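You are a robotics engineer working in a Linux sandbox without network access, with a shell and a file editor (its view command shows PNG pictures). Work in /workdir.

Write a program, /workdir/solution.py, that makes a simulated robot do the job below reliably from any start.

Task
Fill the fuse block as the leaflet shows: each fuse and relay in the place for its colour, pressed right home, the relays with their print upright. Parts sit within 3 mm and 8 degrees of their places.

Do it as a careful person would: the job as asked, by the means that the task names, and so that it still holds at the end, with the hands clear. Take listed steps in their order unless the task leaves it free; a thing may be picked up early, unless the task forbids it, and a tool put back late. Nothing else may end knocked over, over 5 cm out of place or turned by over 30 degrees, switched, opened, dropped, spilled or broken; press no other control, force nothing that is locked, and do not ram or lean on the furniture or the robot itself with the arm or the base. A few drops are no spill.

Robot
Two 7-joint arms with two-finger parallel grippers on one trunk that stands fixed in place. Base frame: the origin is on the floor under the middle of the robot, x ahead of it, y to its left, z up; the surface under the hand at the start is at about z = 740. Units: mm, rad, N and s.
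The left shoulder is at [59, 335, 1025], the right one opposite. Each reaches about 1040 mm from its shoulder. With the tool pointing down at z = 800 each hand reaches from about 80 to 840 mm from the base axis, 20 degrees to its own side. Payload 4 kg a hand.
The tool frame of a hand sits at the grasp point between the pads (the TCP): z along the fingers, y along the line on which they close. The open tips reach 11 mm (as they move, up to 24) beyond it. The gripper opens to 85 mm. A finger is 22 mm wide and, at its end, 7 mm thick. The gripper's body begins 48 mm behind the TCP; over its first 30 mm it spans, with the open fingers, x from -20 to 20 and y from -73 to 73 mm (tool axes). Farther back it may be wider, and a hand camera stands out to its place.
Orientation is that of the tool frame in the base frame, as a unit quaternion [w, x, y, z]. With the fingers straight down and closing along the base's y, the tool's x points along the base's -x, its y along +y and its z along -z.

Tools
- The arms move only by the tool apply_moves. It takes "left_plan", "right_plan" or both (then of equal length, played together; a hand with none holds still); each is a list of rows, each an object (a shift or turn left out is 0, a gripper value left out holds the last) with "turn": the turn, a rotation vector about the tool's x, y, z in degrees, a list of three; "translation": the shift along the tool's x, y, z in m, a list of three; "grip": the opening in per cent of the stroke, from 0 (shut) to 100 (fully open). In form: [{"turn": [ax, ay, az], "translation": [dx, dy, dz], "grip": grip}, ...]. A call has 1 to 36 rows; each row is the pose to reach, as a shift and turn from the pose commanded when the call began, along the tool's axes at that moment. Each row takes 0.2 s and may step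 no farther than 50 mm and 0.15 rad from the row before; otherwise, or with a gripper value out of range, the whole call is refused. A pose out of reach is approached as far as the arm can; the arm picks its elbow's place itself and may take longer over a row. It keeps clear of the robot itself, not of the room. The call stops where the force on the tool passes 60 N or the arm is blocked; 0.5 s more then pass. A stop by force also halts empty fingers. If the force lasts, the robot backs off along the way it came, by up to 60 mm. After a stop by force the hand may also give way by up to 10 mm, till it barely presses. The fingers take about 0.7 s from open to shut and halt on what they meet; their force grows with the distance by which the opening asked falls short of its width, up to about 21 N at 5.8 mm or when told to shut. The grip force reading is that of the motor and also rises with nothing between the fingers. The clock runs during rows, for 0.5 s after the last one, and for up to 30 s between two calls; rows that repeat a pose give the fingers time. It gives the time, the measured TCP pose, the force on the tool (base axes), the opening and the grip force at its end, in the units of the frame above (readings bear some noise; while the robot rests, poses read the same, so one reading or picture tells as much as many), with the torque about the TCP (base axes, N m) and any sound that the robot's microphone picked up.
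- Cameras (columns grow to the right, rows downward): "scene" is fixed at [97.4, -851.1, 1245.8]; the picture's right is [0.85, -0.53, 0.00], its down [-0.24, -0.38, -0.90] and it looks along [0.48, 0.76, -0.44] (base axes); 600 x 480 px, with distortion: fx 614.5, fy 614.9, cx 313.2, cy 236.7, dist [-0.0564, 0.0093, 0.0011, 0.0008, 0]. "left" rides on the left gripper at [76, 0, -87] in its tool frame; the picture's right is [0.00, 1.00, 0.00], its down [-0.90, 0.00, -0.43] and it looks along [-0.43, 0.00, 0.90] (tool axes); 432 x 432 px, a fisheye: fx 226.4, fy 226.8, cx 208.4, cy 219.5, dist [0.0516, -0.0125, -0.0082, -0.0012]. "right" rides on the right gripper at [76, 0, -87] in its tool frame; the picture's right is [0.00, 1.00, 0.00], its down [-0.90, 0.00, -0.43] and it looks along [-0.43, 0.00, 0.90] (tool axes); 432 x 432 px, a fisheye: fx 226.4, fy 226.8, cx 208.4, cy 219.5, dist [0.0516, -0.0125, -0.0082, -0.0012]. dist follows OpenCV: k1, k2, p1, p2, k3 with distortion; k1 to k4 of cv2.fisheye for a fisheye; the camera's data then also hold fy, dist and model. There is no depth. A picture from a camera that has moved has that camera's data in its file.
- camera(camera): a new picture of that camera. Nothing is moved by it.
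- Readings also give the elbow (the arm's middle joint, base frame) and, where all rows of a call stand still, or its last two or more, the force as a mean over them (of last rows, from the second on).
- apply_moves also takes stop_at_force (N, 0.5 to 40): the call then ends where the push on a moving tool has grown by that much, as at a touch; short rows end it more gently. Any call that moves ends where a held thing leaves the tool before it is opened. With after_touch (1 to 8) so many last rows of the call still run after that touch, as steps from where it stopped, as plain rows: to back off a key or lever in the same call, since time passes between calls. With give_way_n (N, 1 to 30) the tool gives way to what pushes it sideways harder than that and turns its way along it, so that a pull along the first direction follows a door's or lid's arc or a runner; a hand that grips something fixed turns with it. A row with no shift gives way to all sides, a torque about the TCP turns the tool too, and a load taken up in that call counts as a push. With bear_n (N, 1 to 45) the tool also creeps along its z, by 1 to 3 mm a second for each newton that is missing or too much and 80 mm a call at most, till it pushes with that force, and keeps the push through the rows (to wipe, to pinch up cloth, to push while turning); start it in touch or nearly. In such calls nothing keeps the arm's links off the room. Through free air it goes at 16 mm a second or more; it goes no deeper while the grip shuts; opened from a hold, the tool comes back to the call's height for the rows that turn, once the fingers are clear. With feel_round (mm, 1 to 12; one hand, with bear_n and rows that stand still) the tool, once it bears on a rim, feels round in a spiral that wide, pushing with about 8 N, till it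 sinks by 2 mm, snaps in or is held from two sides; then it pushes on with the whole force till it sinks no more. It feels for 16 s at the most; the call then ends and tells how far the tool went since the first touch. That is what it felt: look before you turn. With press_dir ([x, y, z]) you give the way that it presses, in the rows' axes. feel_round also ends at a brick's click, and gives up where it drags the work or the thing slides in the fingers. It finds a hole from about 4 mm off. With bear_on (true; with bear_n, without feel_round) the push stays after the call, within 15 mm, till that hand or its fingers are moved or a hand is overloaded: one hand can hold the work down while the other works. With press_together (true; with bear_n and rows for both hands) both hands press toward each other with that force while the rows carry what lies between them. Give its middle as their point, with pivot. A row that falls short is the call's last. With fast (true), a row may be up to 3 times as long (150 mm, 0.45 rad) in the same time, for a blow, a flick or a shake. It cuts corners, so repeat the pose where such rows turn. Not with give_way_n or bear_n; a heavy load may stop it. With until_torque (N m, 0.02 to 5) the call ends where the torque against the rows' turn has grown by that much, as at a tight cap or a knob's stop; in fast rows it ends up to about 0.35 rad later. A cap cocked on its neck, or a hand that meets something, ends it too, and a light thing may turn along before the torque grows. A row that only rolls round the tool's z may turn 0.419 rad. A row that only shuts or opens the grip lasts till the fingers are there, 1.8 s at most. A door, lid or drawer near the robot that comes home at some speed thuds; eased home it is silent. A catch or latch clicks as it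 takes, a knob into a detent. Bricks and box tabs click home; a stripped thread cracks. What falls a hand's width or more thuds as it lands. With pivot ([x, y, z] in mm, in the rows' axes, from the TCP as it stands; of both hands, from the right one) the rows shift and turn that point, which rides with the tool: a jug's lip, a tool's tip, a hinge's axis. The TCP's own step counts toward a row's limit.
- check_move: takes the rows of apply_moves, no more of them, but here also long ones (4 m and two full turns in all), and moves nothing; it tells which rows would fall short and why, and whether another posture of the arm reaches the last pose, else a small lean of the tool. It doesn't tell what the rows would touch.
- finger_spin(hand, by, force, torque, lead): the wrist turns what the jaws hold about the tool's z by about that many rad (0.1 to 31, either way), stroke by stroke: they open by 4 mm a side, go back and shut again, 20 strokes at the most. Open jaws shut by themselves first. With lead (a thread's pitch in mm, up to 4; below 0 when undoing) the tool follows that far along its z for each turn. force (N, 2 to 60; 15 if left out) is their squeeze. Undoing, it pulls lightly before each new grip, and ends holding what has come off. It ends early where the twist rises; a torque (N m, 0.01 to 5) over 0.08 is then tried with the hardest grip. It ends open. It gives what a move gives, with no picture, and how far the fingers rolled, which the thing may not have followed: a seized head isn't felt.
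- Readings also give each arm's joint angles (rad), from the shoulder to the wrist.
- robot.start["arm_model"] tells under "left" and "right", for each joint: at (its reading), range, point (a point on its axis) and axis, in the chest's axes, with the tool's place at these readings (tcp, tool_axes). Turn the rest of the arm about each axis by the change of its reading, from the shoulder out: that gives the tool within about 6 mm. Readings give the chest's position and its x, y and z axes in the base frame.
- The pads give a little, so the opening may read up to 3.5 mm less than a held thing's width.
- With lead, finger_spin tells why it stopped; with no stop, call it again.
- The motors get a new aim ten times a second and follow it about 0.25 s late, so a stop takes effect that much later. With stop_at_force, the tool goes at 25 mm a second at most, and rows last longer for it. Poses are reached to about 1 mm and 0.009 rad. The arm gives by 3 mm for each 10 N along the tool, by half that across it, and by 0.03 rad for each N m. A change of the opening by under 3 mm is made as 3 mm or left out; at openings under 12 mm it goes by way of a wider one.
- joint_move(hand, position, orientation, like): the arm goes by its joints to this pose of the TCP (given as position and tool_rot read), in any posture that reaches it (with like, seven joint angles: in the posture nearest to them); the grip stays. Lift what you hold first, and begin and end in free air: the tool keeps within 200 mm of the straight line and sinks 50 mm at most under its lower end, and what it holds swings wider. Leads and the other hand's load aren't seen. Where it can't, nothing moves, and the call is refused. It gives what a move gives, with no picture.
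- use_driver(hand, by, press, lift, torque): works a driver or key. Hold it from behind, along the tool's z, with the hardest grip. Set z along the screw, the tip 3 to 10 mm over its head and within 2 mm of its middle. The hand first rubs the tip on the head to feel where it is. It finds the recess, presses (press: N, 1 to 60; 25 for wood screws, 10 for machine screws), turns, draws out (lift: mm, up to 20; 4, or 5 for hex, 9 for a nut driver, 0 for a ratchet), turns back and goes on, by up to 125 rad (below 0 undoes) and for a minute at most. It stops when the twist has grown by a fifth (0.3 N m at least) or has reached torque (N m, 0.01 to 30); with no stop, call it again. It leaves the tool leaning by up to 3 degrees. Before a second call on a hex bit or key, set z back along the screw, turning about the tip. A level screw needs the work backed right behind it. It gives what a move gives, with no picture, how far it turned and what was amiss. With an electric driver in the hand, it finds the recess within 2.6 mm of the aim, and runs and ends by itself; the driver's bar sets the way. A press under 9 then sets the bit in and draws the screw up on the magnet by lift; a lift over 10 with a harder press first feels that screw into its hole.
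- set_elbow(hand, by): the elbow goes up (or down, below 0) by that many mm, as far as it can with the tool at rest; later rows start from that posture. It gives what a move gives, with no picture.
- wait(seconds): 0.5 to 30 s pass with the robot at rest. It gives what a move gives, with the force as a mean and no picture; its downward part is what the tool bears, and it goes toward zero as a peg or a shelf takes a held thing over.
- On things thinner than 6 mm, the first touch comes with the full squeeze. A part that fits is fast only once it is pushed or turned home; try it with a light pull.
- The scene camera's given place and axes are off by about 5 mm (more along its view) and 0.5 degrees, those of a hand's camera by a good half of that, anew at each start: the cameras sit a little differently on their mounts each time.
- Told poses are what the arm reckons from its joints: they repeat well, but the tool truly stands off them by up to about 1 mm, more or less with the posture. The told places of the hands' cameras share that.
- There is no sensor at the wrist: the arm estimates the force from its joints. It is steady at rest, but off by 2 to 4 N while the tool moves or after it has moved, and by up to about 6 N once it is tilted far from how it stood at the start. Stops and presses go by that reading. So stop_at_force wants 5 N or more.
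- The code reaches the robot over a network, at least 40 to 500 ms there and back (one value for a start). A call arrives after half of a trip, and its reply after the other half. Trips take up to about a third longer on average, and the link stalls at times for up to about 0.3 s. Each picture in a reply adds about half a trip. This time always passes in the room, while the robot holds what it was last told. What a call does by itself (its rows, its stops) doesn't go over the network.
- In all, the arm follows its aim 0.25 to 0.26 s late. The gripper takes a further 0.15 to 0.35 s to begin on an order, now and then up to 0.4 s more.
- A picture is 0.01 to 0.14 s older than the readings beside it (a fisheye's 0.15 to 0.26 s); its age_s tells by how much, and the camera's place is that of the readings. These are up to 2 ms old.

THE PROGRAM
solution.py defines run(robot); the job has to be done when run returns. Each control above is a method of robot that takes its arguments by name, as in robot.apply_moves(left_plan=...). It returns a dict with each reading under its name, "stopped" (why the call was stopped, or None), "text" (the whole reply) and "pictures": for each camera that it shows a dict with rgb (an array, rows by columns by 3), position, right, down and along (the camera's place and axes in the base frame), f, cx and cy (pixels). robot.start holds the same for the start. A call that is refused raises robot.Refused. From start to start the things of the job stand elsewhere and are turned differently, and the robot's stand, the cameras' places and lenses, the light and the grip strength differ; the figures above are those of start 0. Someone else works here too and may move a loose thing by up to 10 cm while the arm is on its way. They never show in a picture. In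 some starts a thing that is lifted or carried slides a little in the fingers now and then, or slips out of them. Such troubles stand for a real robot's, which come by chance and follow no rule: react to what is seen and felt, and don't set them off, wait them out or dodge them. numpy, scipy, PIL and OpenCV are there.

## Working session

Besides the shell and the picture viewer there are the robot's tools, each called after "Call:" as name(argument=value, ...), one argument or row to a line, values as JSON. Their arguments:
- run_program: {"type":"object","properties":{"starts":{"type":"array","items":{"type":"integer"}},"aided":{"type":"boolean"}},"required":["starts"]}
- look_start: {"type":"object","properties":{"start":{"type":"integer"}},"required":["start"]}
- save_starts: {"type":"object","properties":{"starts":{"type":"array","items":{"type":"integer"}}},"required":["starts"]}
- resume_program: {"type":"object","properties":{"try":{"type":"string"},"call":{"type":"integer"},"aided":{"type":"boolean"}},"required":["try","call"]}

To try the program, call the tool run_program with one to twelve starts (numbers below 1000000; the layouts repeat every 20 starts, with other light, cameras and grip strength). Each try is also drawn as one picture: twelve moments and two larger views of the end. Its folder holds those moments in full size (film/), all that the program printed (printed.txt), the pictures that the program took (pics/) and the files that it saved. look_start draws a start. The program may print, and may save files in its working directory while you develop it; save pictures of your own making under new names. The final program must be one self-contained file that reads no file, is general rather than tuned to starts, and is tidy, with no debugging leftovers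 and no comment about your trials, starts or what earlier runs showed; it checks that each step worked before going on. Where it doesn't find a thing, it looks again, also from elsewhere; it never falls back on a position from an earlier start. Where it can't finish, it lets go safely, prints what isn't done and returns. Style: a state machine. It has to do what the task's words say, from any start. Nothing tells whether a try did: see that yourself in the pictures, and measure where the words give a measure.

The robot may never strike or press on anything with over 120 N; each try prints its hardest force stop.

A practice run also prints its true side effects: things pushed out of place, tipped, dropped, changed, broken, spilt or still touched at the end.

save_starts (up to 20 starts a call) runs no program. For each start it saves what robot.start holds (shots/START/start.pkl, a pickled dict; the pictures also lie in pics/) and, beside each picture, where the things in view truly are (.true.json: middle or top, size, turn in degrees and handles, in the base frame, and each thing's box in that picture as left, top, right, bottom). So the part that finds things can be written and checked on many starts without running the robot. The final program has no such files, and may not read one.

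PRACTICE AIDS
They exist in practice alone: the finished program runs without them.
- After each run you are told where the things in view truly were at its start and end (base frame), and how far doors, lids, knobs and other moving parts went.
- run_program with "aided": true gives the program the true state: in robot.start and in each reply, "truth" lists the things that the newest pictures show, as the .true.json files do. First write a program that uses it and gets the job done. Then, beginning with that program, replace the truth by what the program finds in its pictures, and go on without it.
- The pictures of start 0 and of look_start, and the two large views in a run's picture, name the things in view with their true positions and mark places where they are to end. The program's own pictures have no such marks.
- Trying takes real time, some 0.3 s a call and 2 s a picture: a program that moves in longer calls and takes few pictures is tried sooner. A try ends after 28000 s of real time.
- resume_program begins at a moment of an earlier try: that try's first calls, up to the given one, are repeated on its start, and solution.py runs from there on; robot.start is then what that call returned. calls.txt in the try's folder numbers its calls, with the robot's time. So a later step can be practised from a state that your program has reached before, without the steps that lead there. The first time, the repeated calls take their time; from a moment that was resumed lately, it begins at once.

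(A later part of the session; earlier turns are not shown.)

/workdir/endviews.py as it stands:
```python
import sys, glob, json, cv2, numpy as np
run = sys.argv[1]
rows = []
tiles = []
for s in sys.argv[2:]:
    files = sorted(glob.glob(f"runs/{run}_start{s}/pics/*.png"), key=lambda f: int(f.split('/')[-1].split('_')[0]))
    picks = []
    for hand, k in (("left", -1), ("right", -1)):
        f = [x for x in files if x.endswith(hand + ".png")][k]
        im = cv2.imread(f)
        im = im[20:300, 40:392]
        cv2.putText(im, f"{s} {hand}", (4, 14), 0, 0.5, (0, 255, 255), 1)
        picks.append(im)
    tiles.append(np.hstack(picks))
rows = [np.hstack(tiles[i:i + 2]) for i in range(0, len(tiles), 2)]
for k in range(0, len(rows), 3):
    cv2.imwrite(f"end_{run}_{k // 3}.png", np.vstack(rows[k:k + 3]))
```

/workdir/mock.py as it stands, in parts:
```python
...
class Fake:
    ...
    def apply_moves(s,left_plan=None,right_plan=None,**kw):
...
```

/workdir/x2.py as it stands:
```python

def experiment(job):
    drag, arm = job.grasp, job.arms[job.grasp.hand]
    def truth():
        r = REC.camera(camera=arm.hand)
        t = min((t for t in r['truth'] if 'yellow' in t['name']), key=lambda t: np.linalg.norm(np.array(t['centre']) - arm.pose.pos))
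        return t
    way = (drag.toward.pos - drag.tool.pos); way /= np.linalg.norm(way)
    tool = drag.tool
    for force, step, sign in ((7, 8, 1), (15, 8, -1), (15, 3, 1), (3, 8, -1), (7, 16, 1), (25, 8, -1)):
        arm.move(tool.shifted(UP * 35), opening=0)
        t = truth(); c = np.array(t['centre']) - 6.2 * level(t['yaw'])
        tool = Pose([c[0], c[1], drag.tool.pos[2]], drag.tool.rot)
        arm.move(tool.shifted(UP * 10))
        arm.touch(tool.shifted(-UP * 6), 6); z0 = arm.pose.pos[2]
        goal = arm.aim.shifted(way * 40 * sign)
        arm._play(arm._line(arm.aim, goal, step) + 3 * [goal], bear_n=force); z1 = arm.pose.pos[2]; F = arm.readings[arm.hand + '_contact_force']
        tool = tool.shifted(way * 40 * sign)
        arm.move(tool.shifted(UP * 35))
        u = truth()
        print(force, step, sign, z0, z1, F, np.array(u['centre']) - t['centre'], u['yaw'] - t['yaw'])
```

```bash
cd /workdir && sed -n '/    def insert/,/    def check_all/p' solution.py; cat build.sh; ls *.py | tr '\n' ' '
```

```text
    def inserting(self, socket):
        """The hands that reach this socket with ease, or else the nearer one."""
        tool = Pose(self.seat(socket).pos + UP * 45, downward(0))
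        stretch = {hand: arm.chain.stretch(tool) for hand, arm in self.arms.items()}
        return [hand for hand in HANDS if stretch[hand] <= max(EASY_STRETCH + 8, min(stretch.values()))]

    def low_solids(self):
        """The block with what is in it, and the stands."""
        seated = [Part(colour, self.seat(socket)) for socket, colour in self.filled.items()]
        return ([(self.block, box) for box in BLOCK_BOXES] + solids_of(seated)
                + [(pose, model.body) for model, pose in self.stands])

    def fixed_solids(self):
        return self.low_solids() + [(self.sheet, SHEET_BOX)]

    def loose_solids(self, but=None):
        return solids_of(part for part in self.parts if part is not but)

    def best_grasp(self, part):
        """The cheapest way to get this part on its way to the socket in work; None if there is none."""
        fixed, loose = self.fixed_solids(), self.loose_solids(but=part)
        blocked = sum(math.dist(place, part.pose.pos) < 10 for place in self.blocked) > 1
        grasps = () if blocked else plan_grasps(part, self.arms, self.inserting(self.socket), fixed + loose, self.table)
        tried = [way for place, way in self.drags if math.dist(place, part.pose.pos) < 10]
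        return (min(grasps, key=lambda grasp: grasp.cost, default=None)
                or plan_drag(part, self.arms, fixed, loose, self.is_handy, tried))

    def urgency(self, part):
        """A part that is clearly seen is taken first, above all if it lies in the way on the block."""
        on_block = box_distance(self.block.local(part.pose.pos)[:2], BLOCK_BOXES[0][:2]) < 0
        return (part.score > SURE_SCORE) * (1 + 20 * on_block)

    def is_handy(self, place):
        """Whether this place is well within the work area, and well within an arm's reach."""
        tools = [Pose(place + UP * 20 + 15 * level(way), downward(0)) for way in range(0, 360, 90)]
        return (box_distance(self.block.local(place)[:2], WORK_AREA) < -35
                and any(all(map(arm.reaches, tools)) for arm in self.arms.values()))

    def meeting_rots(self, taker):
        """The tool's orientations at the meeting place: of the hand that holds the head, and of the other."""
        ahead = self.block.rot[:, 0]
        along = self.block.rot @ about("x", SIDE[taker] * MEETING_SLOPE) @ (0, -SIDE[taker], 0)
        down = SIDE[taker] * np.cross(ahead, along)
        return np.array([ahead, np.cross(along, ahead), along]).T, np.array([along, np.cross(down, along), down]).T

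    def laying_rot(self):
        """The tool's orientation for laying the held part down: tilted, if it would be left on its edge or its head."""
        side = SIDE[self.holder.hand]
        for tilt, turn in ((0, 180 * (self.held.rot[0, 2] < -0.8)), (35, 0), (35, -90 * side), (58, -90 * side)):
            rot = self.block.rot @ about("x", -side * tilt) @ downward(turn)
            _, face_up, pins_up = rot[2] @ self.held.rot
            if abs(face_up) > 0.5 if self.part.kind == "fuse" else pins_up < 0.6:
                break
        return rot

    def tick_off(self):
        """Count the socket in work as filled and return the next state."""
        self.todo.remove((self.socket, self.part.colour))
        self.filled[self.socket] = self.part.colour
        self.setbacks = self.misses = self.surveys = 0
        self.pressed = False
        return self.choose

    # ---- looking

    def view_from(self, arm, pose, opening=STROKE):
        arm.go(arm.chain.within_reach(pose), opening)
        return arm.look()

    def sight(self, view):
        return Sight(view, self.tints[view.hand], self.block)

    def sights_of_held(self, *views):
        """Sights of the held part, leaving out what the holder's nearer finger hides from the other camera."""
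        arm = self.holder
        if arm.opening < 4:
            raise Trouble("the part has slipped out of the fingers")
        for view in views:
            if view.hand != arm.hand:
                nearer = np.sign(arm.pose.local(view.camera.pos)[1])
                view.cover(arm.pose, [box for box in finger_boxes(arm.opening) if nearer * sum(box[1]) > 0])
        return [self.sight(view) for view in views]

    def look_over(self, hand, x_range, y_range):
        """Sights that cover a part of the table, given in the block's frame. They vary with each new attempt."""
        def spread(low, high):
            return np.linspace(low, high, math.ceil(abs(high - low) / 140) + 1)

        arm, sights = self.working(hand), []
        height = 100 - 15 * ((self.surveys + self.setbacks // 2) % 2)
        for index, y in enumerate(spread(*np.add(y_range, (60, -60))[::SIDE[hand]])):
            beside_leaflet = abs(y - self.block.local(self.sheet.pos)[1]) > 320
            xs = spread(*np.clip(np.add(x_range, (35, -170)), -200, 120 if beside_leaflet else 60))
            sights += [self.sight(self.view_from(arm, self.over_block(x, y, height))) for x in xs[::(-1) ** index]]
        return sights

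    def take_stock(self, sights, ranges, with_stands):
        """Replace what is known of a part of the table by what these sights show."""
        area = plane_grid(self.block * Pose([0, 0, -BLOCK_HEIGHT]), *ranges, 2.0)
        if with_stands:
            self.stands = find_stands(sights, area)
        wanted = box_distance(self.sheet.local(area), SHEET_BOX) > 0
        for socket in self.filled:
            wanted &= box_distance(self.seat(socket).local(area) * (1, 1, 0), PARTS[SOCKETS[socket][0]].body) > 4
        counts = collections.Counter(colour for _, colour in self.todo)
        found = [part for part in find_parts(sights, area, wanted, counts, self.filled_seats(), self.doubted)
                 if box_distance(self.block.local(part.pose.pos), BLOCK_BOXES[0]) > part.size.min() / 2 - 5]
        elsewhere = [part for part in self.parts if box_distance(self.block.local(part.pose.pos)[:2], ranges) > -10]
        self.parts = best_parts(found + elsewhere, counts)

    # ---- handling

    def park(self, hand):
        arm = self.arms[hand]
        spot = self.over_block(-130, 410 * SIDE[hand], 110)
        if self.block.local(arm.aim.pos)[1] * SIDE[hand] < 380 or arm.headroom(arm.aim) < 30:
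            arm.go(arm.chain.within_reach(Pose(spot.pos, arm.aim.rot) if arm.aim.rot[2, 2] < -0.85 else spot))

    def working(self, hand):
        """This hand's arm, once the other one is out of its way."""
        self.park(OTHER[hand])
        return self.arms[hand]

    def take(self, arm, pose):
        """Shut the fingers on the part at this pose and check that they hold it. Return its pose in the tool."""
        held = arm.pose.inverse() * pose
        across = int(np.argmax(np.abs(held.rot[1])))
        if not self.part.size[across] - 3.5 < arm.grip(0) < self.part.size @ np.abs(held.rot[1]) + 3.5:
            self.doubted.append(pose.pos)
            raise Trouble(f"the fingers shut to {arm.opening} mm on the {self.part}")
        if arm.opening < self.part.size[across] + 3.5:
            held.rot = turned_onto(held.rot[:, across], [0, np.sign(held.rot[1, across]), 0]) @ held.rot
        return Pose(held.pos * (1, 0, 1), held.rot)

    def hold(self, arm, held):
        """Note that this arm holds the part, at this pose in its tool's frame."""
        self.holder, self.held = arm, held
        arm.load = list(held(self.part.model.outline))

    def carry(self, tool):
        """Bring the hand that holds the part to this pose."""
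        self.working(self.holder.hand).carry(tool, Ground(self.low_solids() + self.loose_solids(), self.table))

    def let_go(self):
        arm, self.holder = self.holder, None
        arm.load = []
        arm.grip(arm.opening + 9)

    def set_down(self, lowest):
        """Lower the held part till it rests or the tool is this low, and leave it there."""
        arm = self.holder
        arm.touch(arm.aim.at_height(lowest), 6)
        self.let_go()
        arm.draw_back(50)

    def push_home(self):
        """Press on the part in the socket in work with the shut fingers; tell whether it is felt right home."""
        arm = self.working(self.inserting(self.socket)[0])
        top = self.seat(self.socket, arm.hand).pos + UP * self.part.size[2] / 2
        tool = poking(top, self.block.rot)
        self.last_place = top
        arm.go(tool.shifted(UP * 25), opening=0)
        felt = arm.feel_down(tool, 4)
        if felt and felt < tool.pos[2] + 8:
            arm.bear(FIRM_PUSH)
        proud = arm.pose.pos[2] - tool.pos[2]
        arm.rise(60)
        return abs(proud) < 3

    # ---- states

    def find_block(self):
        """Find the block in the pictures, then feel the height of its top."""
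        arm = self.arms["right"]
        block = spot_block([each.look() for each in self.arms.values()], NOMINAL_TABLE)
        for x, y in ((430, -100), (430, 40), (430, -300), (320, -100)):
            if block:
                break
            block = spot_block([self.view_from(arm, Pose([x, y, NOMINAL_TABLE + 220], downward(0)))], NOMINAL_TABLE)
        if not block:
            raise Trouble("the block wasn't found")
        self.block = block
        for each in self.arms.values():
            each.front, each.middle = block.pos[0] + 45, block.pos[1]
        views = [self.view_from(self.working("right"), self.over_block(-60, -30, 140 - 20 * (self.setbacks % 3)))]
        block = spot_block(views, NOMINAL_TABLE)
        fitted = block and fit_block(views, block, 6)
        if not fitted:
            raise Trouble("the block's sockets weren't found")
        self.block = block = fitted[0]
        tool = poking(block([-11, -83, 0]), block.rot)
        arm.go(tool.shifted(UP * 26), opening=0)
        felt = arm.feel_down(tool, 19)
        if not felt:
            raise Trouble("the block's top wasn't felt")
        self.block = block.shifted(UP * (felt - tool.pos[2]))
        for each in self.arms.values():
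            each.table = self.table
        arm.rise(40)
        return self.calibrate

    def calibrate(self):
        """Measure a hand camera's mounting, and the block's place as that arm reckons it."""
        hand = "left" if self.sheet else "right"
        arm, side = self.working(hand), SIDE[hand]
        poses = [(-60, 60 * side, 70, 0), (-60, -10 * side, 130, 0),
                 (0, 100 * side, 140, -90 * side), (0, 130 * side, 80, -90 * side), (-10, 30 * side, 75, -90 * side)]
        elsewhere = (-12 * (self.setbacks % 3), 0, 0)
        views = [self.view_from(arm, self.over_block(*pose).shifted(elsewhere)) for pose in poses]
        block = self.block
        for reach in (12, 3):
            fitted = fit_block(views, block, reach, arm.mount_error)
            if not fitted:
                raise Trouble(f"the {hand} camera shows too few sockets")
            block, arm.mount_error = fitted
            for view in views:
                view.correct(arm.mount_error)
        self.block = self.blocks[hand] = block
        self.tints[hand] = table_tint(views, block)
        self.block_views = views
        return self.survey if self.sheet else self.read_leaflet

    def read_leaflet(self):
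        """Read which colour goes into which socket, and in what order."""
        arm, views = self.arms["right"], list(self.block_views)
        sheet = find_leaflet(views, self.block)
        middle = self.block.local(sheet.pos)[1] if sheet else 0.0
        for x, ys in ((90, (60, -70, -200)), (70, (-260, -130, 0, 130))):
            tilted = about("y", -35) @ downward(90)
            views += [self.view_from(arm, self.block * Pose([x, middle + y, 150], tilted)) for y in ys]
            sheet = find_leaflet(views[2:], self.block)
            plan = sheet and read_steps(views[5:], sheet)
            if plan:
                self.sheet, self.plan, self.todo = sheet, plan, list(plan)
                print("to fill:", ", ".join(f"{socket} {colour}" for socket, colour in plan))
                return self.calibrate
        raise Trouble("the leaflet couldn't be read")

    def survey(self):
        """Look over the whole table for the stands and the loose parts."""
        x_range, (low, high) = ranges = TABLE_AREA if self.surveys > 1 else WORK_AREA
        sights = self.look_over("left", x_range, (30, high - 60)) + self.look_over("right", x_range, (low, 20))
        self.take_stock(sights, ranges, with_stands=True)
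        return self.choose

    def search(self):
        """Look around the place where the part in work was last seen or held."""
        middle = self.block.local(self.last_place)
        ranges = [np.clip(middle[axis] + np.array([-140, 140]), *TABLE_AREA[axis]) for axis in (0, 1)]
        hand = min(HANDS, key=lambda hand: self.arms[hand].chain.stretch(Pose(self.last_place, downward(0))))
        self.take_stock(self.look_over(hand, *ranges), ranges, with_stands=False)
        return self.choose

    def choose(self):
        """Take the leaflet's next step: its socket that is harder to reach, and the handiest part for that."""
        if not self.todo:
            return self.check_all
        colour = self.todo[0][1]
        sockets = [socket for socket, wanted in self.todo if wanted == colour]
        parts = [part for part in self.parts if part.colour == colour]
        for socket, part in itertools.product(sockets, parts):
            in_slots = part.pins[2] < -0.9 and np.linalg.norm(part.pose.pos - self.seat(socket).pos - 2 * UP) < 6
            if in_slots and not self.pressed:
                self.socket, self.part = socket, part
                self.parts.remove(part)
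                return self.press
        self.socket = min(sockets, key=lambda socket: len(self.inserting(socket)))
        options = [(grasp, part) for part in parts if (grasp := self.best_grasp(part))]
        if options:
            self.grasp, self.part = min(options, key=lambda option: option[0].cost - self.urgency(option[1]))
            return self.approach
        print(f"no {colour} {kind_of(colour)} is known that can be taken")
        if self.surveys:
            self.doubted = []
        self.surveys += 1
        return self.survey if self.surveys <= MOST_SURVEYS else self.pass_over

    def pass_over(self):
        """Go on without the step that can't be done now. It is tried once more at the end."""
        step = self.todo.pop(0)
        if step not in self.put_off:
            self.put_off.append(step)
            self.todo.append(step)
        self.setbacks = self.surveys = 0
        return self.choose

    def approach(self):
        """Look at the part from close by, to see that it is still there and exactly how it lies."""
        grasp = self.grasp
        self.last_place = self.part.pose.pos
        arm = self.working(grasp.hand)
        above = grasp.tool.shifted(UP * 50)
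        first = viewpoint_beside(above, grasp.opening, arm, self.fixed_solids() + self.loose_solids(but=self.part))
        sights = [self.sight(self.view_from(arm, first, grasp.opening))]
        arm.move(above)
        sights.append(self.sight(arm.look()))
        part = confirm_part(self.part, sights, self.table, self.filled_seats())
        if not part:
            self.doubted.append(self.last_place)
            raise Trouble(f"the {self.part} isn't where it was")
        self.parts[self.parts.index(self.part)] = part
        self.part, self.grasp = part, self.best_grasp(part)
        if not self.grasp:
            raise Trouble(f"there is no room to take the {part}")
        if self.grasp.hand != grasp.hand or np.linalg.norm(self.grasp.tool.pos - grasp.tool.pos) > 25:
            return self.approach
        self.jostled |= {socket for socket in self.filled if math.dist(self.seat(socket).pos, part.pose.pos) < 65}
        start = self.grasp.tool.shifted(-40 * self.grasp.tool.rot[:, 2])
        (arm.move if turn_between(arm.aim, start) < 20 else arm.go)(start, opening=self.grasp.opening)
        return self.drag if self.grasp.use == "drag" else self.pick

    def pick(self):
        """Go down over the part, grip it and lift it."""
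        grasp, arm = self.grasp, self.arms[self.grasp.hand]
        arm.touch(grasp.tool)
        if np.linalg.norm(arm.pose.pos - grasp.tool.pos) > 2.5:
            self.blocked.append(self.part.pose.pos)
            raise Trouble("the fingers didn't get down beside the part")
        self.hold(arm, self.take(arm, self.part.pose))
        self.parts.remove(self.part)
        arm.draw_back(25)
        if grasp.use == "insert":
            return self.show if self.part.kind == "relay" or self.setbacks else self.insert
        return self.hand_over if grasp.use == "pass" else self.lay_down

    def drag(self):
        """Slide the part out of a tight place under the shut fingers."""
        drag, arm = self.grasp, self.arms[self.grasp.hand]
        felt = arm.feel_down(drag.tool, 6)
        if not felt:
            self.doubted.append(self.part.pose.pos)
            raise Trouble(f"the {self.part} wasn't felt")
        if felt > drag.tool.pos[2] + 7:
            raise Trouble("the fingers met something on their way down")
        start = arm.pose.pos
        self.setbacks += 1
        self.drags.append((self.part.pose.pos, heading(drag.shifts[:3][-1])))
        arm.bear(DRAG_PUSH, *map(arm.aim.shifted, drag.shifts))
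        slid = arm.pose.pos - start
        if slid[2] < -6:
            raise Trouble(f"the fingers slid off the {self.part}")
        arm.rise(55)
        self.part.pose = self.part.pose.shifted(slid * (1, 1, 0))
        return self.choose

    def lay_down(self):
        """Lay the part on a free place in front of the block, where both hands reach it."""
        arm, rot, solids = self.holder, self.laying_rot(), self.fixed_solids() + self.loose_solids()
        points = np.vstack([self.held(self.part.model.outline), hand_points(round(arm.opening) + 9)]) @ rot.T
        offset = -(rot @ self.held.pos) * (1, 1, 0) - UP * points[:, 2].min()

        def merit(spot):
            stretch = max(each.chain.stretch(Pose(spot + UP * 60, downward(0))) for each in self.arms.values())
            return (clearance((spot + UP * 4)[None], solids) + 4 * min(8, clearance(spot + offset + points, solids))
                    + 100 * arm.reaches(Pose(spot + offset, rot)) - 0.5 * max(0, stretch - 660)
                    - 0.05 * np.linalg.norm(spot - self.block(MEETING)))

        spots = plane_grid(self.block * Pose([0, 0, -BLOCK_HEIGHT]), (-160, -100), (-165, 165), 15.0)
        self.last_place = max(spots.reshape(-1, 3), key=merit)
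        tool = Pose(self.last_place + offset, rot)
        self.carry(tool.shifted(UP * 30))
        self.set_down(tool.pos[2] + 0.5)
        return self.search

    def hand_over(self):
        """The other hand takes the part by its head."""
        giver, taker = self.holder, self.arms[OTHER[self.holder.hand]]
        taker_rot, giver_rot = self.meeting_rots(taker.hand)
        self.last_place = meeting = self.block(MEETING)
        width = self.part.size[1]
        self.carry(Pose(meeting - giver_rot @ self.held.pos, giver_rot))
        taker.go(Pose(meeting - 220 * taker_rot[:, 2], taker_rot))
        taker.move(Pose(meeting - 75 * taker_rot[:, 2], taker_rot), opening=width + 14)
        self.hold(giver, fit_held(self.part, giver.pose, self.held, self.sights_of_held(taker.look(), giver.look())))
        pose = giver.pose * self.held
        if pose.rot[:, 2] @ taker_rot[:, 2] < math.cos(math.radians(18)):
            return self.lay_down
        rot = turned_onto(taker_rot[:, 2], pose.rot[:, 2]) @ taker_rot
        tool = Pose(pose.pos + rot[:, 2] * (HEAD_DEPTH - tip_reach(width)), rot)
        for aside in (0, 2.5, -2.5):
            goal = tool.shifted(aside * rot[:, 0])
            taker.move(goal.shifted(-26 * rot[:, 2]))
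            if not taker.touch(goal, 7) or np.linalg.norm(taker.pose.pos - goal.pos) < 2:
                break
        else:
            raise Trouble("the hands didn't meet")
        held = self.take(taker, pose)
        self.let_go()
        self.hold(taker, held)
        giver.draw_back(35)
        return self.inspect

    def show(self):
        """Hold the part out under the other hand's camera."""
        holder, viewer = self.holder, self.arms[OTHER[self.holder.hand]]
        holder_rot, viewer_rot = self.meeting_rots(holder.hand)
        self.last_place = meeting = self.block(MEETING)
        self.carry(Pose(meeting - holder_rot @ self.held.pos, holder_rot))
        viewer.go(Pose(meeting - 60 * viewer_rot[:, 2] + (0, 130 * SIDE[viewer.hand], 20), viewer_rot))
        viewer.move(Pose(meeting - 60 * viewer_rot[:, 2], viewer_rot), opening=45)
        return self.inspect

    def inspect(self):
        """See how the part sits in the fingers that hold its head, and which way round a relay is."""
        holder, viewer = self.holder, self.arms[OTHER[self.holder.hand]]
        first = viewer.look()
        viewer.move(viewer.aim * Pose([40, 0, 25]))
        sights = self.sights_of_held(first, viewer.look())
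        held = fit_held(self.part, holder.pose, self.held, sights)
        if self.part.kind == "relay":
            roll = find_roll(self.part, holder.pose * held, sights, 0.06 * (self.misses % 3))
            held = held * Pose(rot=about("z", roll))
        self.hold(holder, held)
        return self.insert if held.rot[2, 2] > math.cos(math.radians(20)) else self.lay_down

    def insert(self):
        """Feel the pins into their slots and push. The part is let go only once it has gone in."""
        arm = self.holder
        if self.part.kind == "fuse" and self.held.rot[0, 0] < 0:
            self.hold(arm, self.held * Pose(rot=about("z", 180)))
        seat = self.seat(self.socket, arm.hand)
        home = seat.shifted(self.offsets[arm.hand]) * self.held.inverse()
        start = home.shifted(UP * (PIN_LENGTH + 4) + AIMS[self.misses % len(AIMS)])
        self.last_place, self.pressed = seat.pos, False
        self.carry(start.shifted(UP * 6))
        arm.move(start)
        snapped = "snap" in arm.bear(PUSH, feel_round=4).get("heard", "")
        if snapped:
            self.offsets[arm.hand] += 0.5 * (arm.pose.pos - home.pos) * (1, 1, 0)
        elif arm.pose.pos[2] > home.pos[2] + 7:
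            print(f"the {self.part} didn't go into its socket")
            self.misses += 1
            self.setbacks += 1
            arm.rise(45)
            return self.show if self.misses % 3 else self.lay_down
        self.let_go()
        arm.rise(55)
        return self.verify if snapped else self.press

    def verify(self):
        """See that the part that has snapped home stands in its socket; in doubt, feel for it."""
        arm = min(self.arms.values(), key=lambda arm: np.linalg.norm(arm.pose.pos - self.last_place))
        self.part.pose = self.seat(self.socket, arm.hand)
        seated = is_seated(self.part, self.sight(arm.look()), self.blocks[arm.hand], self.socket)
        return self.tick_off() if seated else self.press

    def press(self):
        """Press the part right home."""
        self.pressed = True
        if not self.push_home():
            raise Trouble(f"the {self.part} isn't home")
        return self.tick_off()

    def check_all(self):
#!/bin/bash
# usage: [RF=1] [RESUME="'012_start9',129"] [EXP=x2.py] build.sh [sim time limit]   (dev build with recorder);  build.sh final
cd /workdir
if [ "$1" = final ]; then cat src/p*.py > solution.py; else cat src/p*.py rec.py $EXP | sed "s/^LIMIT = .*/LIMIT = ${1:-4000}/; s/^RESUME = .*/RESUME = ${RESUME:-None}/; s/^INJECT = .*/INJECT = ${INJ:-0}/; s/^RELAYS_FIRST = .*/RELAYS_FIRST = ${RF:-0}/" > solution.py; fi
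python3 -m py_compile solution.py && wc -l solution.py; python3 -m pyflakes solution.py 2>/dev/null | head
ba0.py dev.py e.py e1.py e2.py e3.py e4.py e5.py ed.py endviews.py geo.py lib0.py mock.py mont.py rec.py solution.py t1.py t10.py t11.py t12.py t13.py t14.py t15.py t16.py t17.py t18.py t19.py t2.py t20.py t21.py t22.py t23.py t24.py t25.py t26.py t27.py t28.py t29.py t3.py t30.py t31.py t32.py t33.py t34.py t35.py t36.py t37.py t38.py t39.py t4.py t40.py t41.py t42.py t43.py t44.py t45.py t46.py t47.py t48.py t49.py t5.py t50.py t51.py t52.py t53.py t54.py t55.py t56.py t57.py t58.py t59.py t6.py t7.py t8.py t9.py truth.py x1.py x2.py x9.py 
```

```bash
cd /workdir && export OMP_NUM_THREADS=1 OPENBLAS_NUM_THREADS=1 && timeout 100 python endviews.py 031 64 65 66 67 68 69 70 71 72 73 74 75; tail -48 runs/031_start66/calls.txt | tr '\n' ';'; ls runs/031_start66/pics | grep png | tail -12 | tr '\n' ' '
```

```text
576 1285.3 s camera;577 1287.9 s apply_moves;578 1290.7 s apply_moves;579 1292.0 s apply_moves;580 1293.3 s apply_moves;581 1294.5 s apply_moves;582 1301.7 s joint_move;583 1306.1 s apply_moves;584 1312.6 s joint_move;585 1319.7 s joint_move;586 1321.5 s apply_moves;587 1321.8 s camera;588 1322.2 s camera;589 1323.8 s apply_moves;590 1326.0 s apply_moves;591 1327.8 s apply_moves;592 1329.2 s apply_moves;593 1330.5 s apply_moves;594 1330.7 s camera;595 1332.2 s apply_moves;596 1332.7 s camera;597 1334.5 s apply_moves;598 1339.1 s joint_move;599 1342.7 s apply_moves;600 1343.8 s apply_moves;601 1352.7 s joint_move;602 1356.2 s apply_moves;603 1357.4 s apply_moves;604 1366.6 s apply_moves;605 1368.6 s apply_moves;606 1370.1 s apply_moves;607 1370.4 s camera;608 1380.2 s joint_move;609 1381.8 s apply_moves;610 1382.1 s camera;611 1384.1 s apply_moves;612 1384.3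 s camera;613 1387.9 s apply_moves;614 1392.1 s joint_move;615 1393.8 s apply_moves;616 1394.1 s camera;617 1397.3 s apply_moves;618 1401.3 s apply_moves;619 1403.9 s apply_moves;620 1406.0 s apply_moves;621 1407.6 s apply_moves;622 1408.8 s apply_moves;623 1412.6 s apply_moves;620_right.png 622_right.png 629_right.png 631_right.png 643_left.png 644_right.png 650_right.png 652_right.png 664_left.png 667_left.png 669_left.png 673_right.png 
```

View /workdir/end_031_0.png

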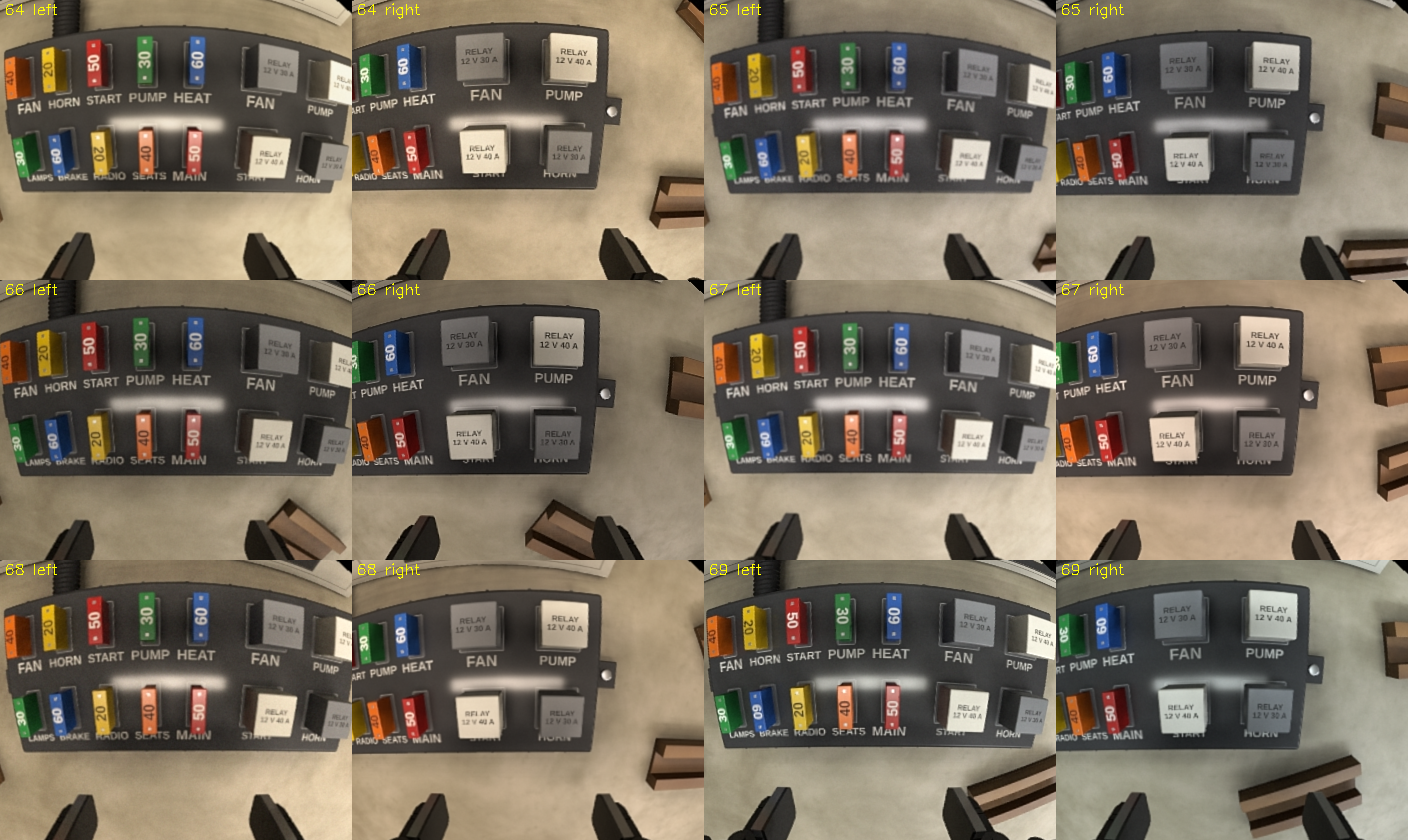

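View /workdir/end_031_1.png

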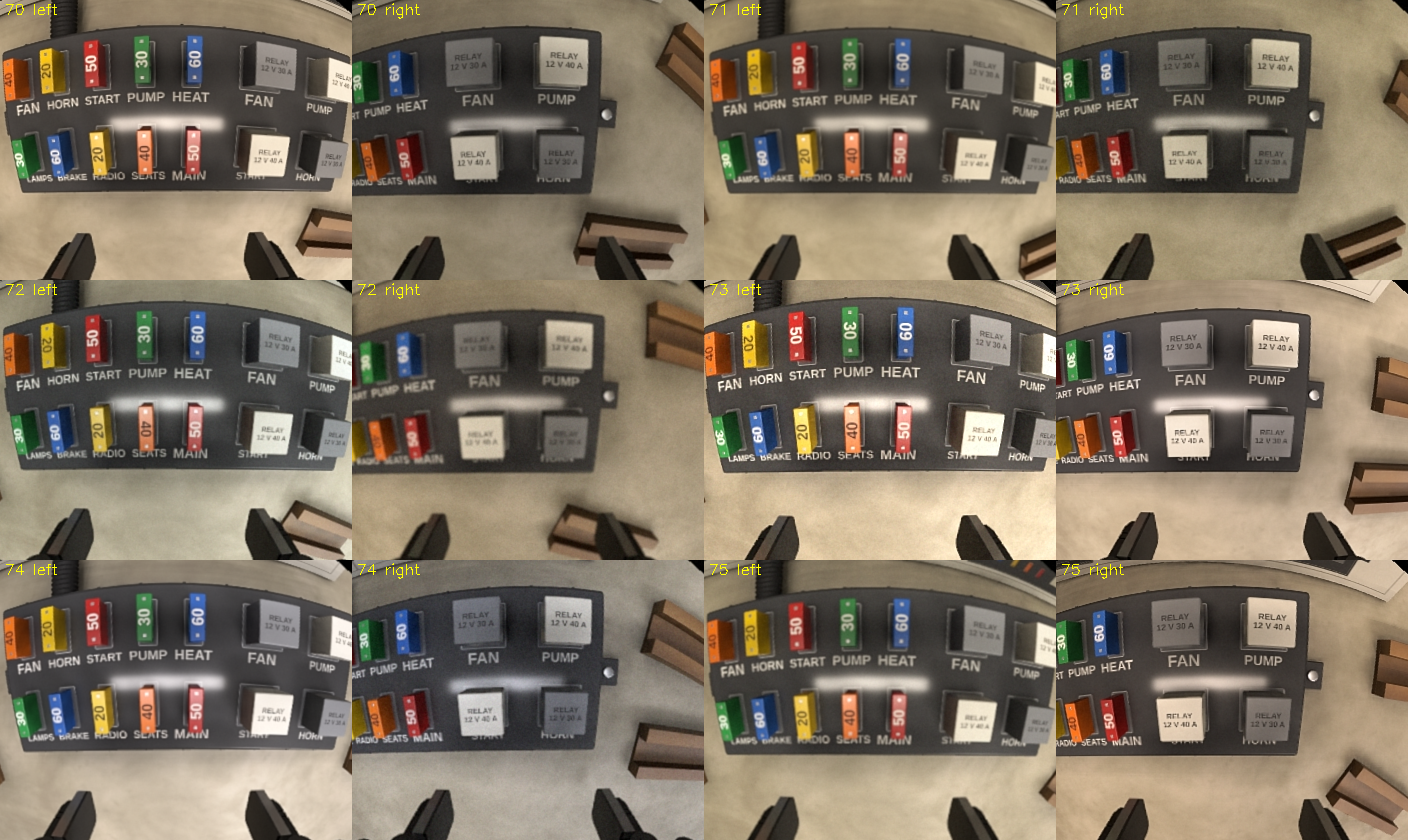

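```bash
cd /workdir && cp solution.py final_030.py && cat > solution.py <<'EOF'
import numpy as np
from scipy.spatial.transform import Rotation


def run(robot):
    s = robot.start
    print(s.get("text"))
    print("heard:", s.get("heard"))
    state = dict(s)

    def rot():
        w, x, y, z = state["right_tool_rot"]
        return Rotation.from_quat([x, y, z, w]).as_matrix()

    def show(tag, r):
        state.update(r)
        relay = [t for t in r.get("truth", []) if "white" in str(t)]
        print(tag, r["right_position"], r["right_contact_force"], r["right_opening"], r["stopped"], r.get("heard"))
        for t in relay:
            print("   ", t)

    def up(dz, grip=None, n=1, **kw):
        t = rot().T @ np.array([0, 0, dz / 1000])
        rows = [{"translation": (t * (k + 1) / n).tolist()} for k in range(n)]
        rows += [dict(rows[-1]) for _ in range(3)]
        if grip is not None:
            for row in rows:
                row["grip"] = grip
        return robot.apply_moves(right_plan=rows, **kw)

    show("start", s)
    show("cam", robot.camera(camera="right"))
    show("open", up(0, grip=48))
    show("rise", up(30, n=2))
    show("cam", robot.camera(camera="right"))
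    show("down", up(-28, n=8, stop_at_force=8))
    show("rest", robot.wait(seconds=1))
    show("shut", up(0, grip=0))
    show("rest", robot.wait(seconds=1))
    for k in range(4):
        show(f"pull {k}", up(0.8))
        show("cam", robot.camera(camera="right"))
    show("open", up(0, grip=48))
    show("rise", up(30, n=2))
    show("shut", up(0, grip=0))
    show("rest", robot.wait(seconds=1))
    show("cam", robot.camera(camera="right"))
    show("touch", up(-30, n=8, stop_at_force=6))
    show("press", robot.apply_moves(right_plan=[{}] * 8, bear_n=35))
    show("rise", up(40, n=2))
    show("cam", robot.camera(camera="right"))
EOF
python3 -m py_compile solution.py
```

```text
(no output)
```

Call:
resume_program(
  try="031_start66",
  call=604,
  aided=true,
)

```text
start 66: the program crashed; ended at 1367 s after 1 calls; force stops 0; side effects: fb relay1 is still touched; picture: runs/032_start66/film.png
truly, at the start (base frame, mm): orange fuse middle [490.0, 280.0, 765.0], turned 90.0 degrees; yellow fuse middle [390.0, 280.0, 765.0], turned 90.0 degrees; red fuse middle [477.0, 153.0, 748.0], turned 90.0 degrees; green fuse middle [347.0, 356.0, 744.0], turned -93.0 degrees; blue fuse middle [659.0, 310.0, 744.0], turned -136.0 degrees; green fuse middle [548.0, 226.0, 744.0], turned -135.0 degrees; blue fuse middle [436.0, 296.0, 744.0], turned -86.0 degrees; yellow fuse middle [311.0, 227.0, 744.0], turned 104.0 degrees; orange fuse middle [340.0, 91.0, 744.0], turned 166.0 degrees; red fuse middle [592.0, 300.0, 744.0], turned -84.0 degrees; grey relay middle [300.0, -204.0, 768.0], turned 57.0 degrees; white relay middle [440.0, -183.0, 754.0], turned 13.0 degrees; white relay middle [584.0, -329.0, 754.0], turned -111.0 degrees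; grey relay middle [575.0, -274.0, 754.0], turned 21.0 degrees; fuse stand middle [490.0, 280.0, 750.0], turned -90.0 degrees; fuse stand middle [390.0, 280.0, 750.0], turned -90.0 degrees
truly, at the end (base frame, mm): orange fuse middle [450.0, 5.0, 778.0], turned 90.0 degrees; yellow fuse middle [450.0, 36.0, 778.0], turned 90.0 degrees; red fuse middle [508.0, 36.0, 778.0], turned 90.0 degrees; green fuse middle [508.0, 5.0, 778.0], turned 90.0 degrees; blue fuse middle [450.0, 67.0, 778.0], turned 90.0 degrees; green fuse middle [450.0, 98.0, 778.0], turned 90.0 degrees; blue fuse middle [508.0, -26.0, 778.0], turned 90.0 degrees; yellow fuse middle [508.0, 67.0, 778.0], turned 90.0 degrees; orange fuse middle [508.0, 98.0, 778.0], turned 90.0 degrees; red fuse middle [450.0, -26.0, 778.0], turned 90.0 degrees; grey relay middle [450.0, -130.0, 782.0], turned 90.0 degrees; white relay middle [507.0, -129.0, 783.0], turned 90.0 degrees; white relay middle [450.0, -76.0, 782.0], turned 90.0 degrees; grey relay middle [508.0, -76.0, 782.0], turned 90.0 degrees; relay stand middle [490.0, -305.0, 750.0], turned -90.0 degrees; fuse leaflet middle [680.0, -20.0, 873.0], turned -89.0 degrees
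time: 1366.6
left_position: [507.2, -128.7, 807.7]
left_tool_rot: [0.021, 0.0, 1.0, -0.021]
left_contact_force: [2.4, -3.3, -2.8]
left_mean force: [-0.96, 0.23, 9.97]
left_ft_torque: [0.12, 0.17, -0.17]
left_opening: 28.1
left_finger_force: 44.7
left_joint angles: [0.801, 0.963, 0.01, 1.1, -0.01, 1.021, 2.351]
left_elbow: [303.9, 85.9, 1264.8]
right_position: [349.6, -431.1, 884.1]
right_tool_rot: [0.181, -0.683, 0.683, 0.185]
right_contact_force: [1.0, 0.6, -0.2]
right_mean force: [1.09, 0.39, -0.15]
right_ft_torque: [0.03, 0.12, 0.25]
right_opening: 37.0
right_finger_force: 0.1
right_joint angles: [-0.719, 0.475, 0.009, 2.0, -0.438, 1.079, -0.553]
right_elbow: [200.9, -461.0, 1399.1]
left joints allow a turn about the tool's z of: [1.047, -5.934]
the left tool went since the first touch: [-1.7, 1.8, -6.3]
chest position: [-0.1, -0.1, 1024.8]
chest axes: [[1.0, 0.0, -0.0002], [0.0, 1.0, 0.0001], [0.0002, -0.0001, 1.0]]
heard: snap
stopped in row 7 (left hand): it sank and bears again, or is held from two sides; the commanded pose is now the measured one
heard: snap
start [349.6, -431.1, 884.1] [1.0, 0.6, -0.2] 37.0 stopped in row 7 (left hand): it sank and bears again, or is held from two sides; the commanded pose is now the measured one snap
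    {'name': 'white relay', 'centre': [507.0, -129.0, 783.0], 'size': [28.0, 28.0, 37.0], 'yaw': 90.0, 'tilt': 3, 'foot_top_z': [763.0, 802.0]}
    {'name': 'white relay', 'centre': [450.0, -76.0, 782.0], 'size': [28.0, 28.0, 37.0], 'yaw': 90.0, 'tilt': 1, 'foot_top_z': [763.0, 800.0]}
Traceback (most recent call last):
  File "solution.py", line 32, in run
    show("cam", robot.camera(camera="right"))
    ~~~~^^^^^^^^^^^^^^^^^^^^^^^^^^^^^^^^^^^^^
  File "solution.py", line 18, in show
    print(tag, r["right_position"], r["right_contact_force"], r["right_opening"], r["stopped"], r.get("heard"))
               ~^^^^^^^^^^^^^^^^^^
KeyError: 'right_position'
```

```bash
cd /workdir && sed -i 's/right_/left_/g; s/camera="right"/camera="left"/g' solution.py && python3 - <<'EOF'
s = open('/workdir/solution.py').read()
s = s.replace('''print(tag, r["left_position"], r["left_contact_force"], r["left_opening"], r["stopped"], r.get("heard"))''',
 '''print(tag, r.get("left_position"), r.get("left_mean force"), r.get("left_opening"), r.get("stopped"), r.get("heard"))''')
s = s.replace('''if "white" in str(t)]''', '''if "white" in str(t) and t["centre"][0] > 480 and tag == "cam"]''')
s = s.replace('''    print(s.get("text"))\n''', '')
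open('/workdir/solution.py', 'w').write(s)
EOF
python3 -m py_compile solution.py
```

```text
(no output)
```

Call:
resume_program(
  try="031_start66",
  call=604,
  aided=true,
)

```text
start 66: the program ran to its end; ended at 1403 s after 25 calls; force stops 0; side effects: none; picture: runs/033_start66/film.png
truly, at the start (base frame, mm): orange fuse middle [490.0, 280.0, 765.0], turned 90.0 degrees; yellow fuse middle [390.0, 280.0, 765.0], turned 90.0 degrees; red fuse middle [477.0, 153.0, 748.0], turned 90.0 degrees; green fuse middle [347.0, 356.0, 744.0], turned -93.0 degrees; blue fuse middle [659.0, 310.0, 744.0], turned -136.0 degrees; green fuse middle [548.0, 226.0, 744.0], turned -135.0 degrees; blue fuse middle [436.0, 296.0, 744.0], turned -86.0 degrees; yellow fuse middle [311.0, 227.0, 744.0], turned 104.0 degrees; orange fuse middle [340.0, 91.0, 744.0], turned 166.0 degrees; red fuse middle [592.0, 300.0, 744.0], turned -84.0 degrees; grey relay middle [300.0, -204.0, 768.0], turned 57.0 degrees; white relay middle [440.0, -183.0, 754.0], turned 13.0 degrees; white relay middle [584.0, -329.0, 754.0], turned -111.0 degrees; grey relay middle [575.0, -274.0, 754.0], turned 21.0 degrees; fuse stand middle [490.0, 280.0, 750.0], turned -90.0 degrees; fuse stand middle [390.0, 280.0, 750.0], turned -90.0 degrees
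truly, at the end (base frame, mm): orange fuse middle [450.0, 5.0, 778.0], turned 90.0 degrees; yellow fuse middle [450.0, 36.0, 778.0], turned 90.0 degrees; red fuse middle [508.0, 36.0, 778.0], turned 90.0 degrees; green fuse middle [508.0, 5.0, 778.0], turned 90.0 degrees; blue fuse middle [450.0, 67.0, 778.0], turned 90.0 degrees; green fuse middle [450.0, 98.0, 778.0], turned 90.0 degrees; blue fuse middle [508.0, -26.0, 778.0], turned 90.0 degrees; yellow fuse middle [508.0, 67.0, 778.0], turned 90.0 degrees; orange fuse middle [508.0, 98.0, 778.0], turned 90.0 degrees; red fuse middle [450.0, -26.0, 778.0], turned 90.0 degrees; grey relay middle [450.0, -130.0, 782.0], turned 90.0 degrees; white relay middle [508.0, -130.0, 782.0], turned 90.0 degrees; white relay middle [450.0, -76.0, 782.0], turned 90.0 degrees; grey relay middle [508.0, -76.0, 782.0], turned 90.0 degrees; fuse leaflet middle [680.0, -20.0, 873.0], turned -89.0 degrees; relay stand middle [490.0, -305.0, 750.0], turned -90.0 degrees
.0, 28.0, 37.0], 'yaw': 90.0, 'tilt': 3, 'foot_top_z': [763.0, 802.0]}
open [507.2, -128.7, 807.8] [0.84, -1.15, 2.08] 40.9 None None
rise [507.7, -129.1, 840.3] [0.63, 0.17, 0.62] 40.9 None None
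cam None None None None None
    {'name': 'white relay', 'centre': [507.0, -129.0, 783.0], 'size': [28.0, 28.0, 37.0], 'yaw': 90.0, 'tilt': 3, 'foot_top_z': [763.0, 802.0]}
down [507.6, -129.2, 812.5] [-1.31, -0.37, 3.42] 40.9 None None
rest [507.6, -129.2, 812.5] [-1.4, -0.31, 3.48] 40.9 None None
shut [507.7, -129.1, 812.6] [-0.78, 0.05, 3.52] 28.1 None None
rest [507.7, -129.1, 812.6] [-0.28, 0.26, 3.63] 28.1 None None
pull 0 [507.7, -129.1, 812.6] [-0.22, 0.22, 3.61] 28.1 None None
cam None None None None None
    {'name': 'white relay', 'centre': [507.0, -130.0, 783.0], 'size': [28.0, 28.0, 37.0], 'yaw': 90.0, 'tilt': 3, 'foot_top_z': [763.0, 802.0]}
pull 1 [507.7, -129.1, 812.6] [0.18, -0.49, 1.01] 28.1 None None
cam None None None None None
    {'name': 'white relay', 'centre': [507.0, -130.0, 783.0], 'size': [28.0, 28.0, 37.0], 'yaw': 90.0, 'tilt': 3, 'foot_top_z': [763.0, 802.0]}
pull 2 [507.7, -129.1, 812.6] [0.15, -0.73, -1.84] 28.1 None None
cam None None None None None
    {'name': 'white relay', 'centre': [507.0, -130.0, 783.0], 'size': [28.0, 28.0, 37.0], 'yaw': 90.0, 'tilt': 3, 'foot_top_z': [763.0, 802.0]}
pull 3 [507.7, -129.1, 812.6] [0.06, -0.81, -4.79] 28.1 None None
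cam None None None None None
    {'name': 'white relay', 'centre': [507.0, -130.0, 783.0], 'size': [28.0, 28.0, 37.0], 'yaw': 90.0, 'tilt': 3, 'foot_top_z': [763.0, 802.0]}
open [507.6, -129.1, 812.6] [-0.3, 0.1, 1.78] 40.9 None None
rise [507.0, -128.8, 845.3] [-0.05, -0.71, 1.92] 40.9 None None
shut [507.0, -128.8, 845.2] [0.0, -1.06, 2.04] 0.0 None None
rest [507.0, -128.8, 845.2] [0.03, -1.07, 2.02] 0.0 None None
cam None None None None None
    {'name': 'white relay', 'centre': [507.0, -130.0, 783.0], 'size': [28.0, 28.0, 37.0], 'yaw': 90.0, 'tilt': 3, 'foot_top_z': [763.0, 802.0]}
touch [507.5, -129.3, 825.5] None 0.0 stopped in row 7 (left hand): the force on the tool changed by as much as was asked; the commanded pose now lies on the row's line, as far along as the tool got None
press [508.7, -130.5, 825.0] [-5.54, 6.64, 27.26] 0.0 None None
rise [508.3, -129.9, 841.6] [0.59, -0.98, 2.01] 0.0 None None
cam None None None None None
    {'name': 'white relay', 'centre': [508.0, -130.0, 782.0], 'size': [28.0, 28.0, 37.0], 'yaw': 90.0, 'tilt': 0, 'foot_top_z': [763.0, 800.0]}
```

```bash
cd /workdir && ./build.sh final && md5sum solution.py final_030.py runs/031_start75/solution.py runs/030_start52/solution.py && export OMP_NUM_THREADS=1 OPENBLAS_NUM_THREADS=1 && timeout 100 python - <<'EOF'
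import cv2, numpy as np
ims = [cv2.imread(f"runs/030_start60/pics/{n}_right.png") for n in ("026", "028", "031")]
ims = [cv2.resize(cv2.rotate(im, cv2.ROTATE_90_COUNTERCLOCKWISE), None, fx=1.5, fy=1.5, interpolation=cv2.INTER_CUBIC) for im in ims]
cv2.imwrite("leaflet_check.png", np.hstack(ims[1:]))
EOF
grep -nE "open\(|pickle|imwrite|import os|import sys|truth|TODO|debug|start [0-9]|trial" solution.py; grep -n "print(" solution.py
```

```text
1981 solution.py
c87c0fd3d572ba7e48d1b43c22fe0bc5  solution.py
c87c0fd3d572ba7e48d1b43c22fe0bc5  final_030.py
c87c0fd3d572ba7e48d1b43c22fe0bc5  runs/031_start75/solution.py
c87c0fd3d572ba7e48d1b43c22fe0bc5  runs/030_start52/solution.py
1452:                print(f"{state.__name__}: {trouble}")
1710:                print("to fill:", ", ".join(f"{socket} {colour}" for socket, colour in plan))
1747:        print(f"no {colour} {kind_of(colour)} is known that can be taken")
1906:            print(f"the {self.part} didn't go into its socket")
1969:                print(f"finish: {trouble}")
1973:            print("not done: the block and its leaflet weren't made out, so nothing is filled")
1975:            print("not done:", ", ".join(missing))
1977:            print("done: every socket is filled")
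```

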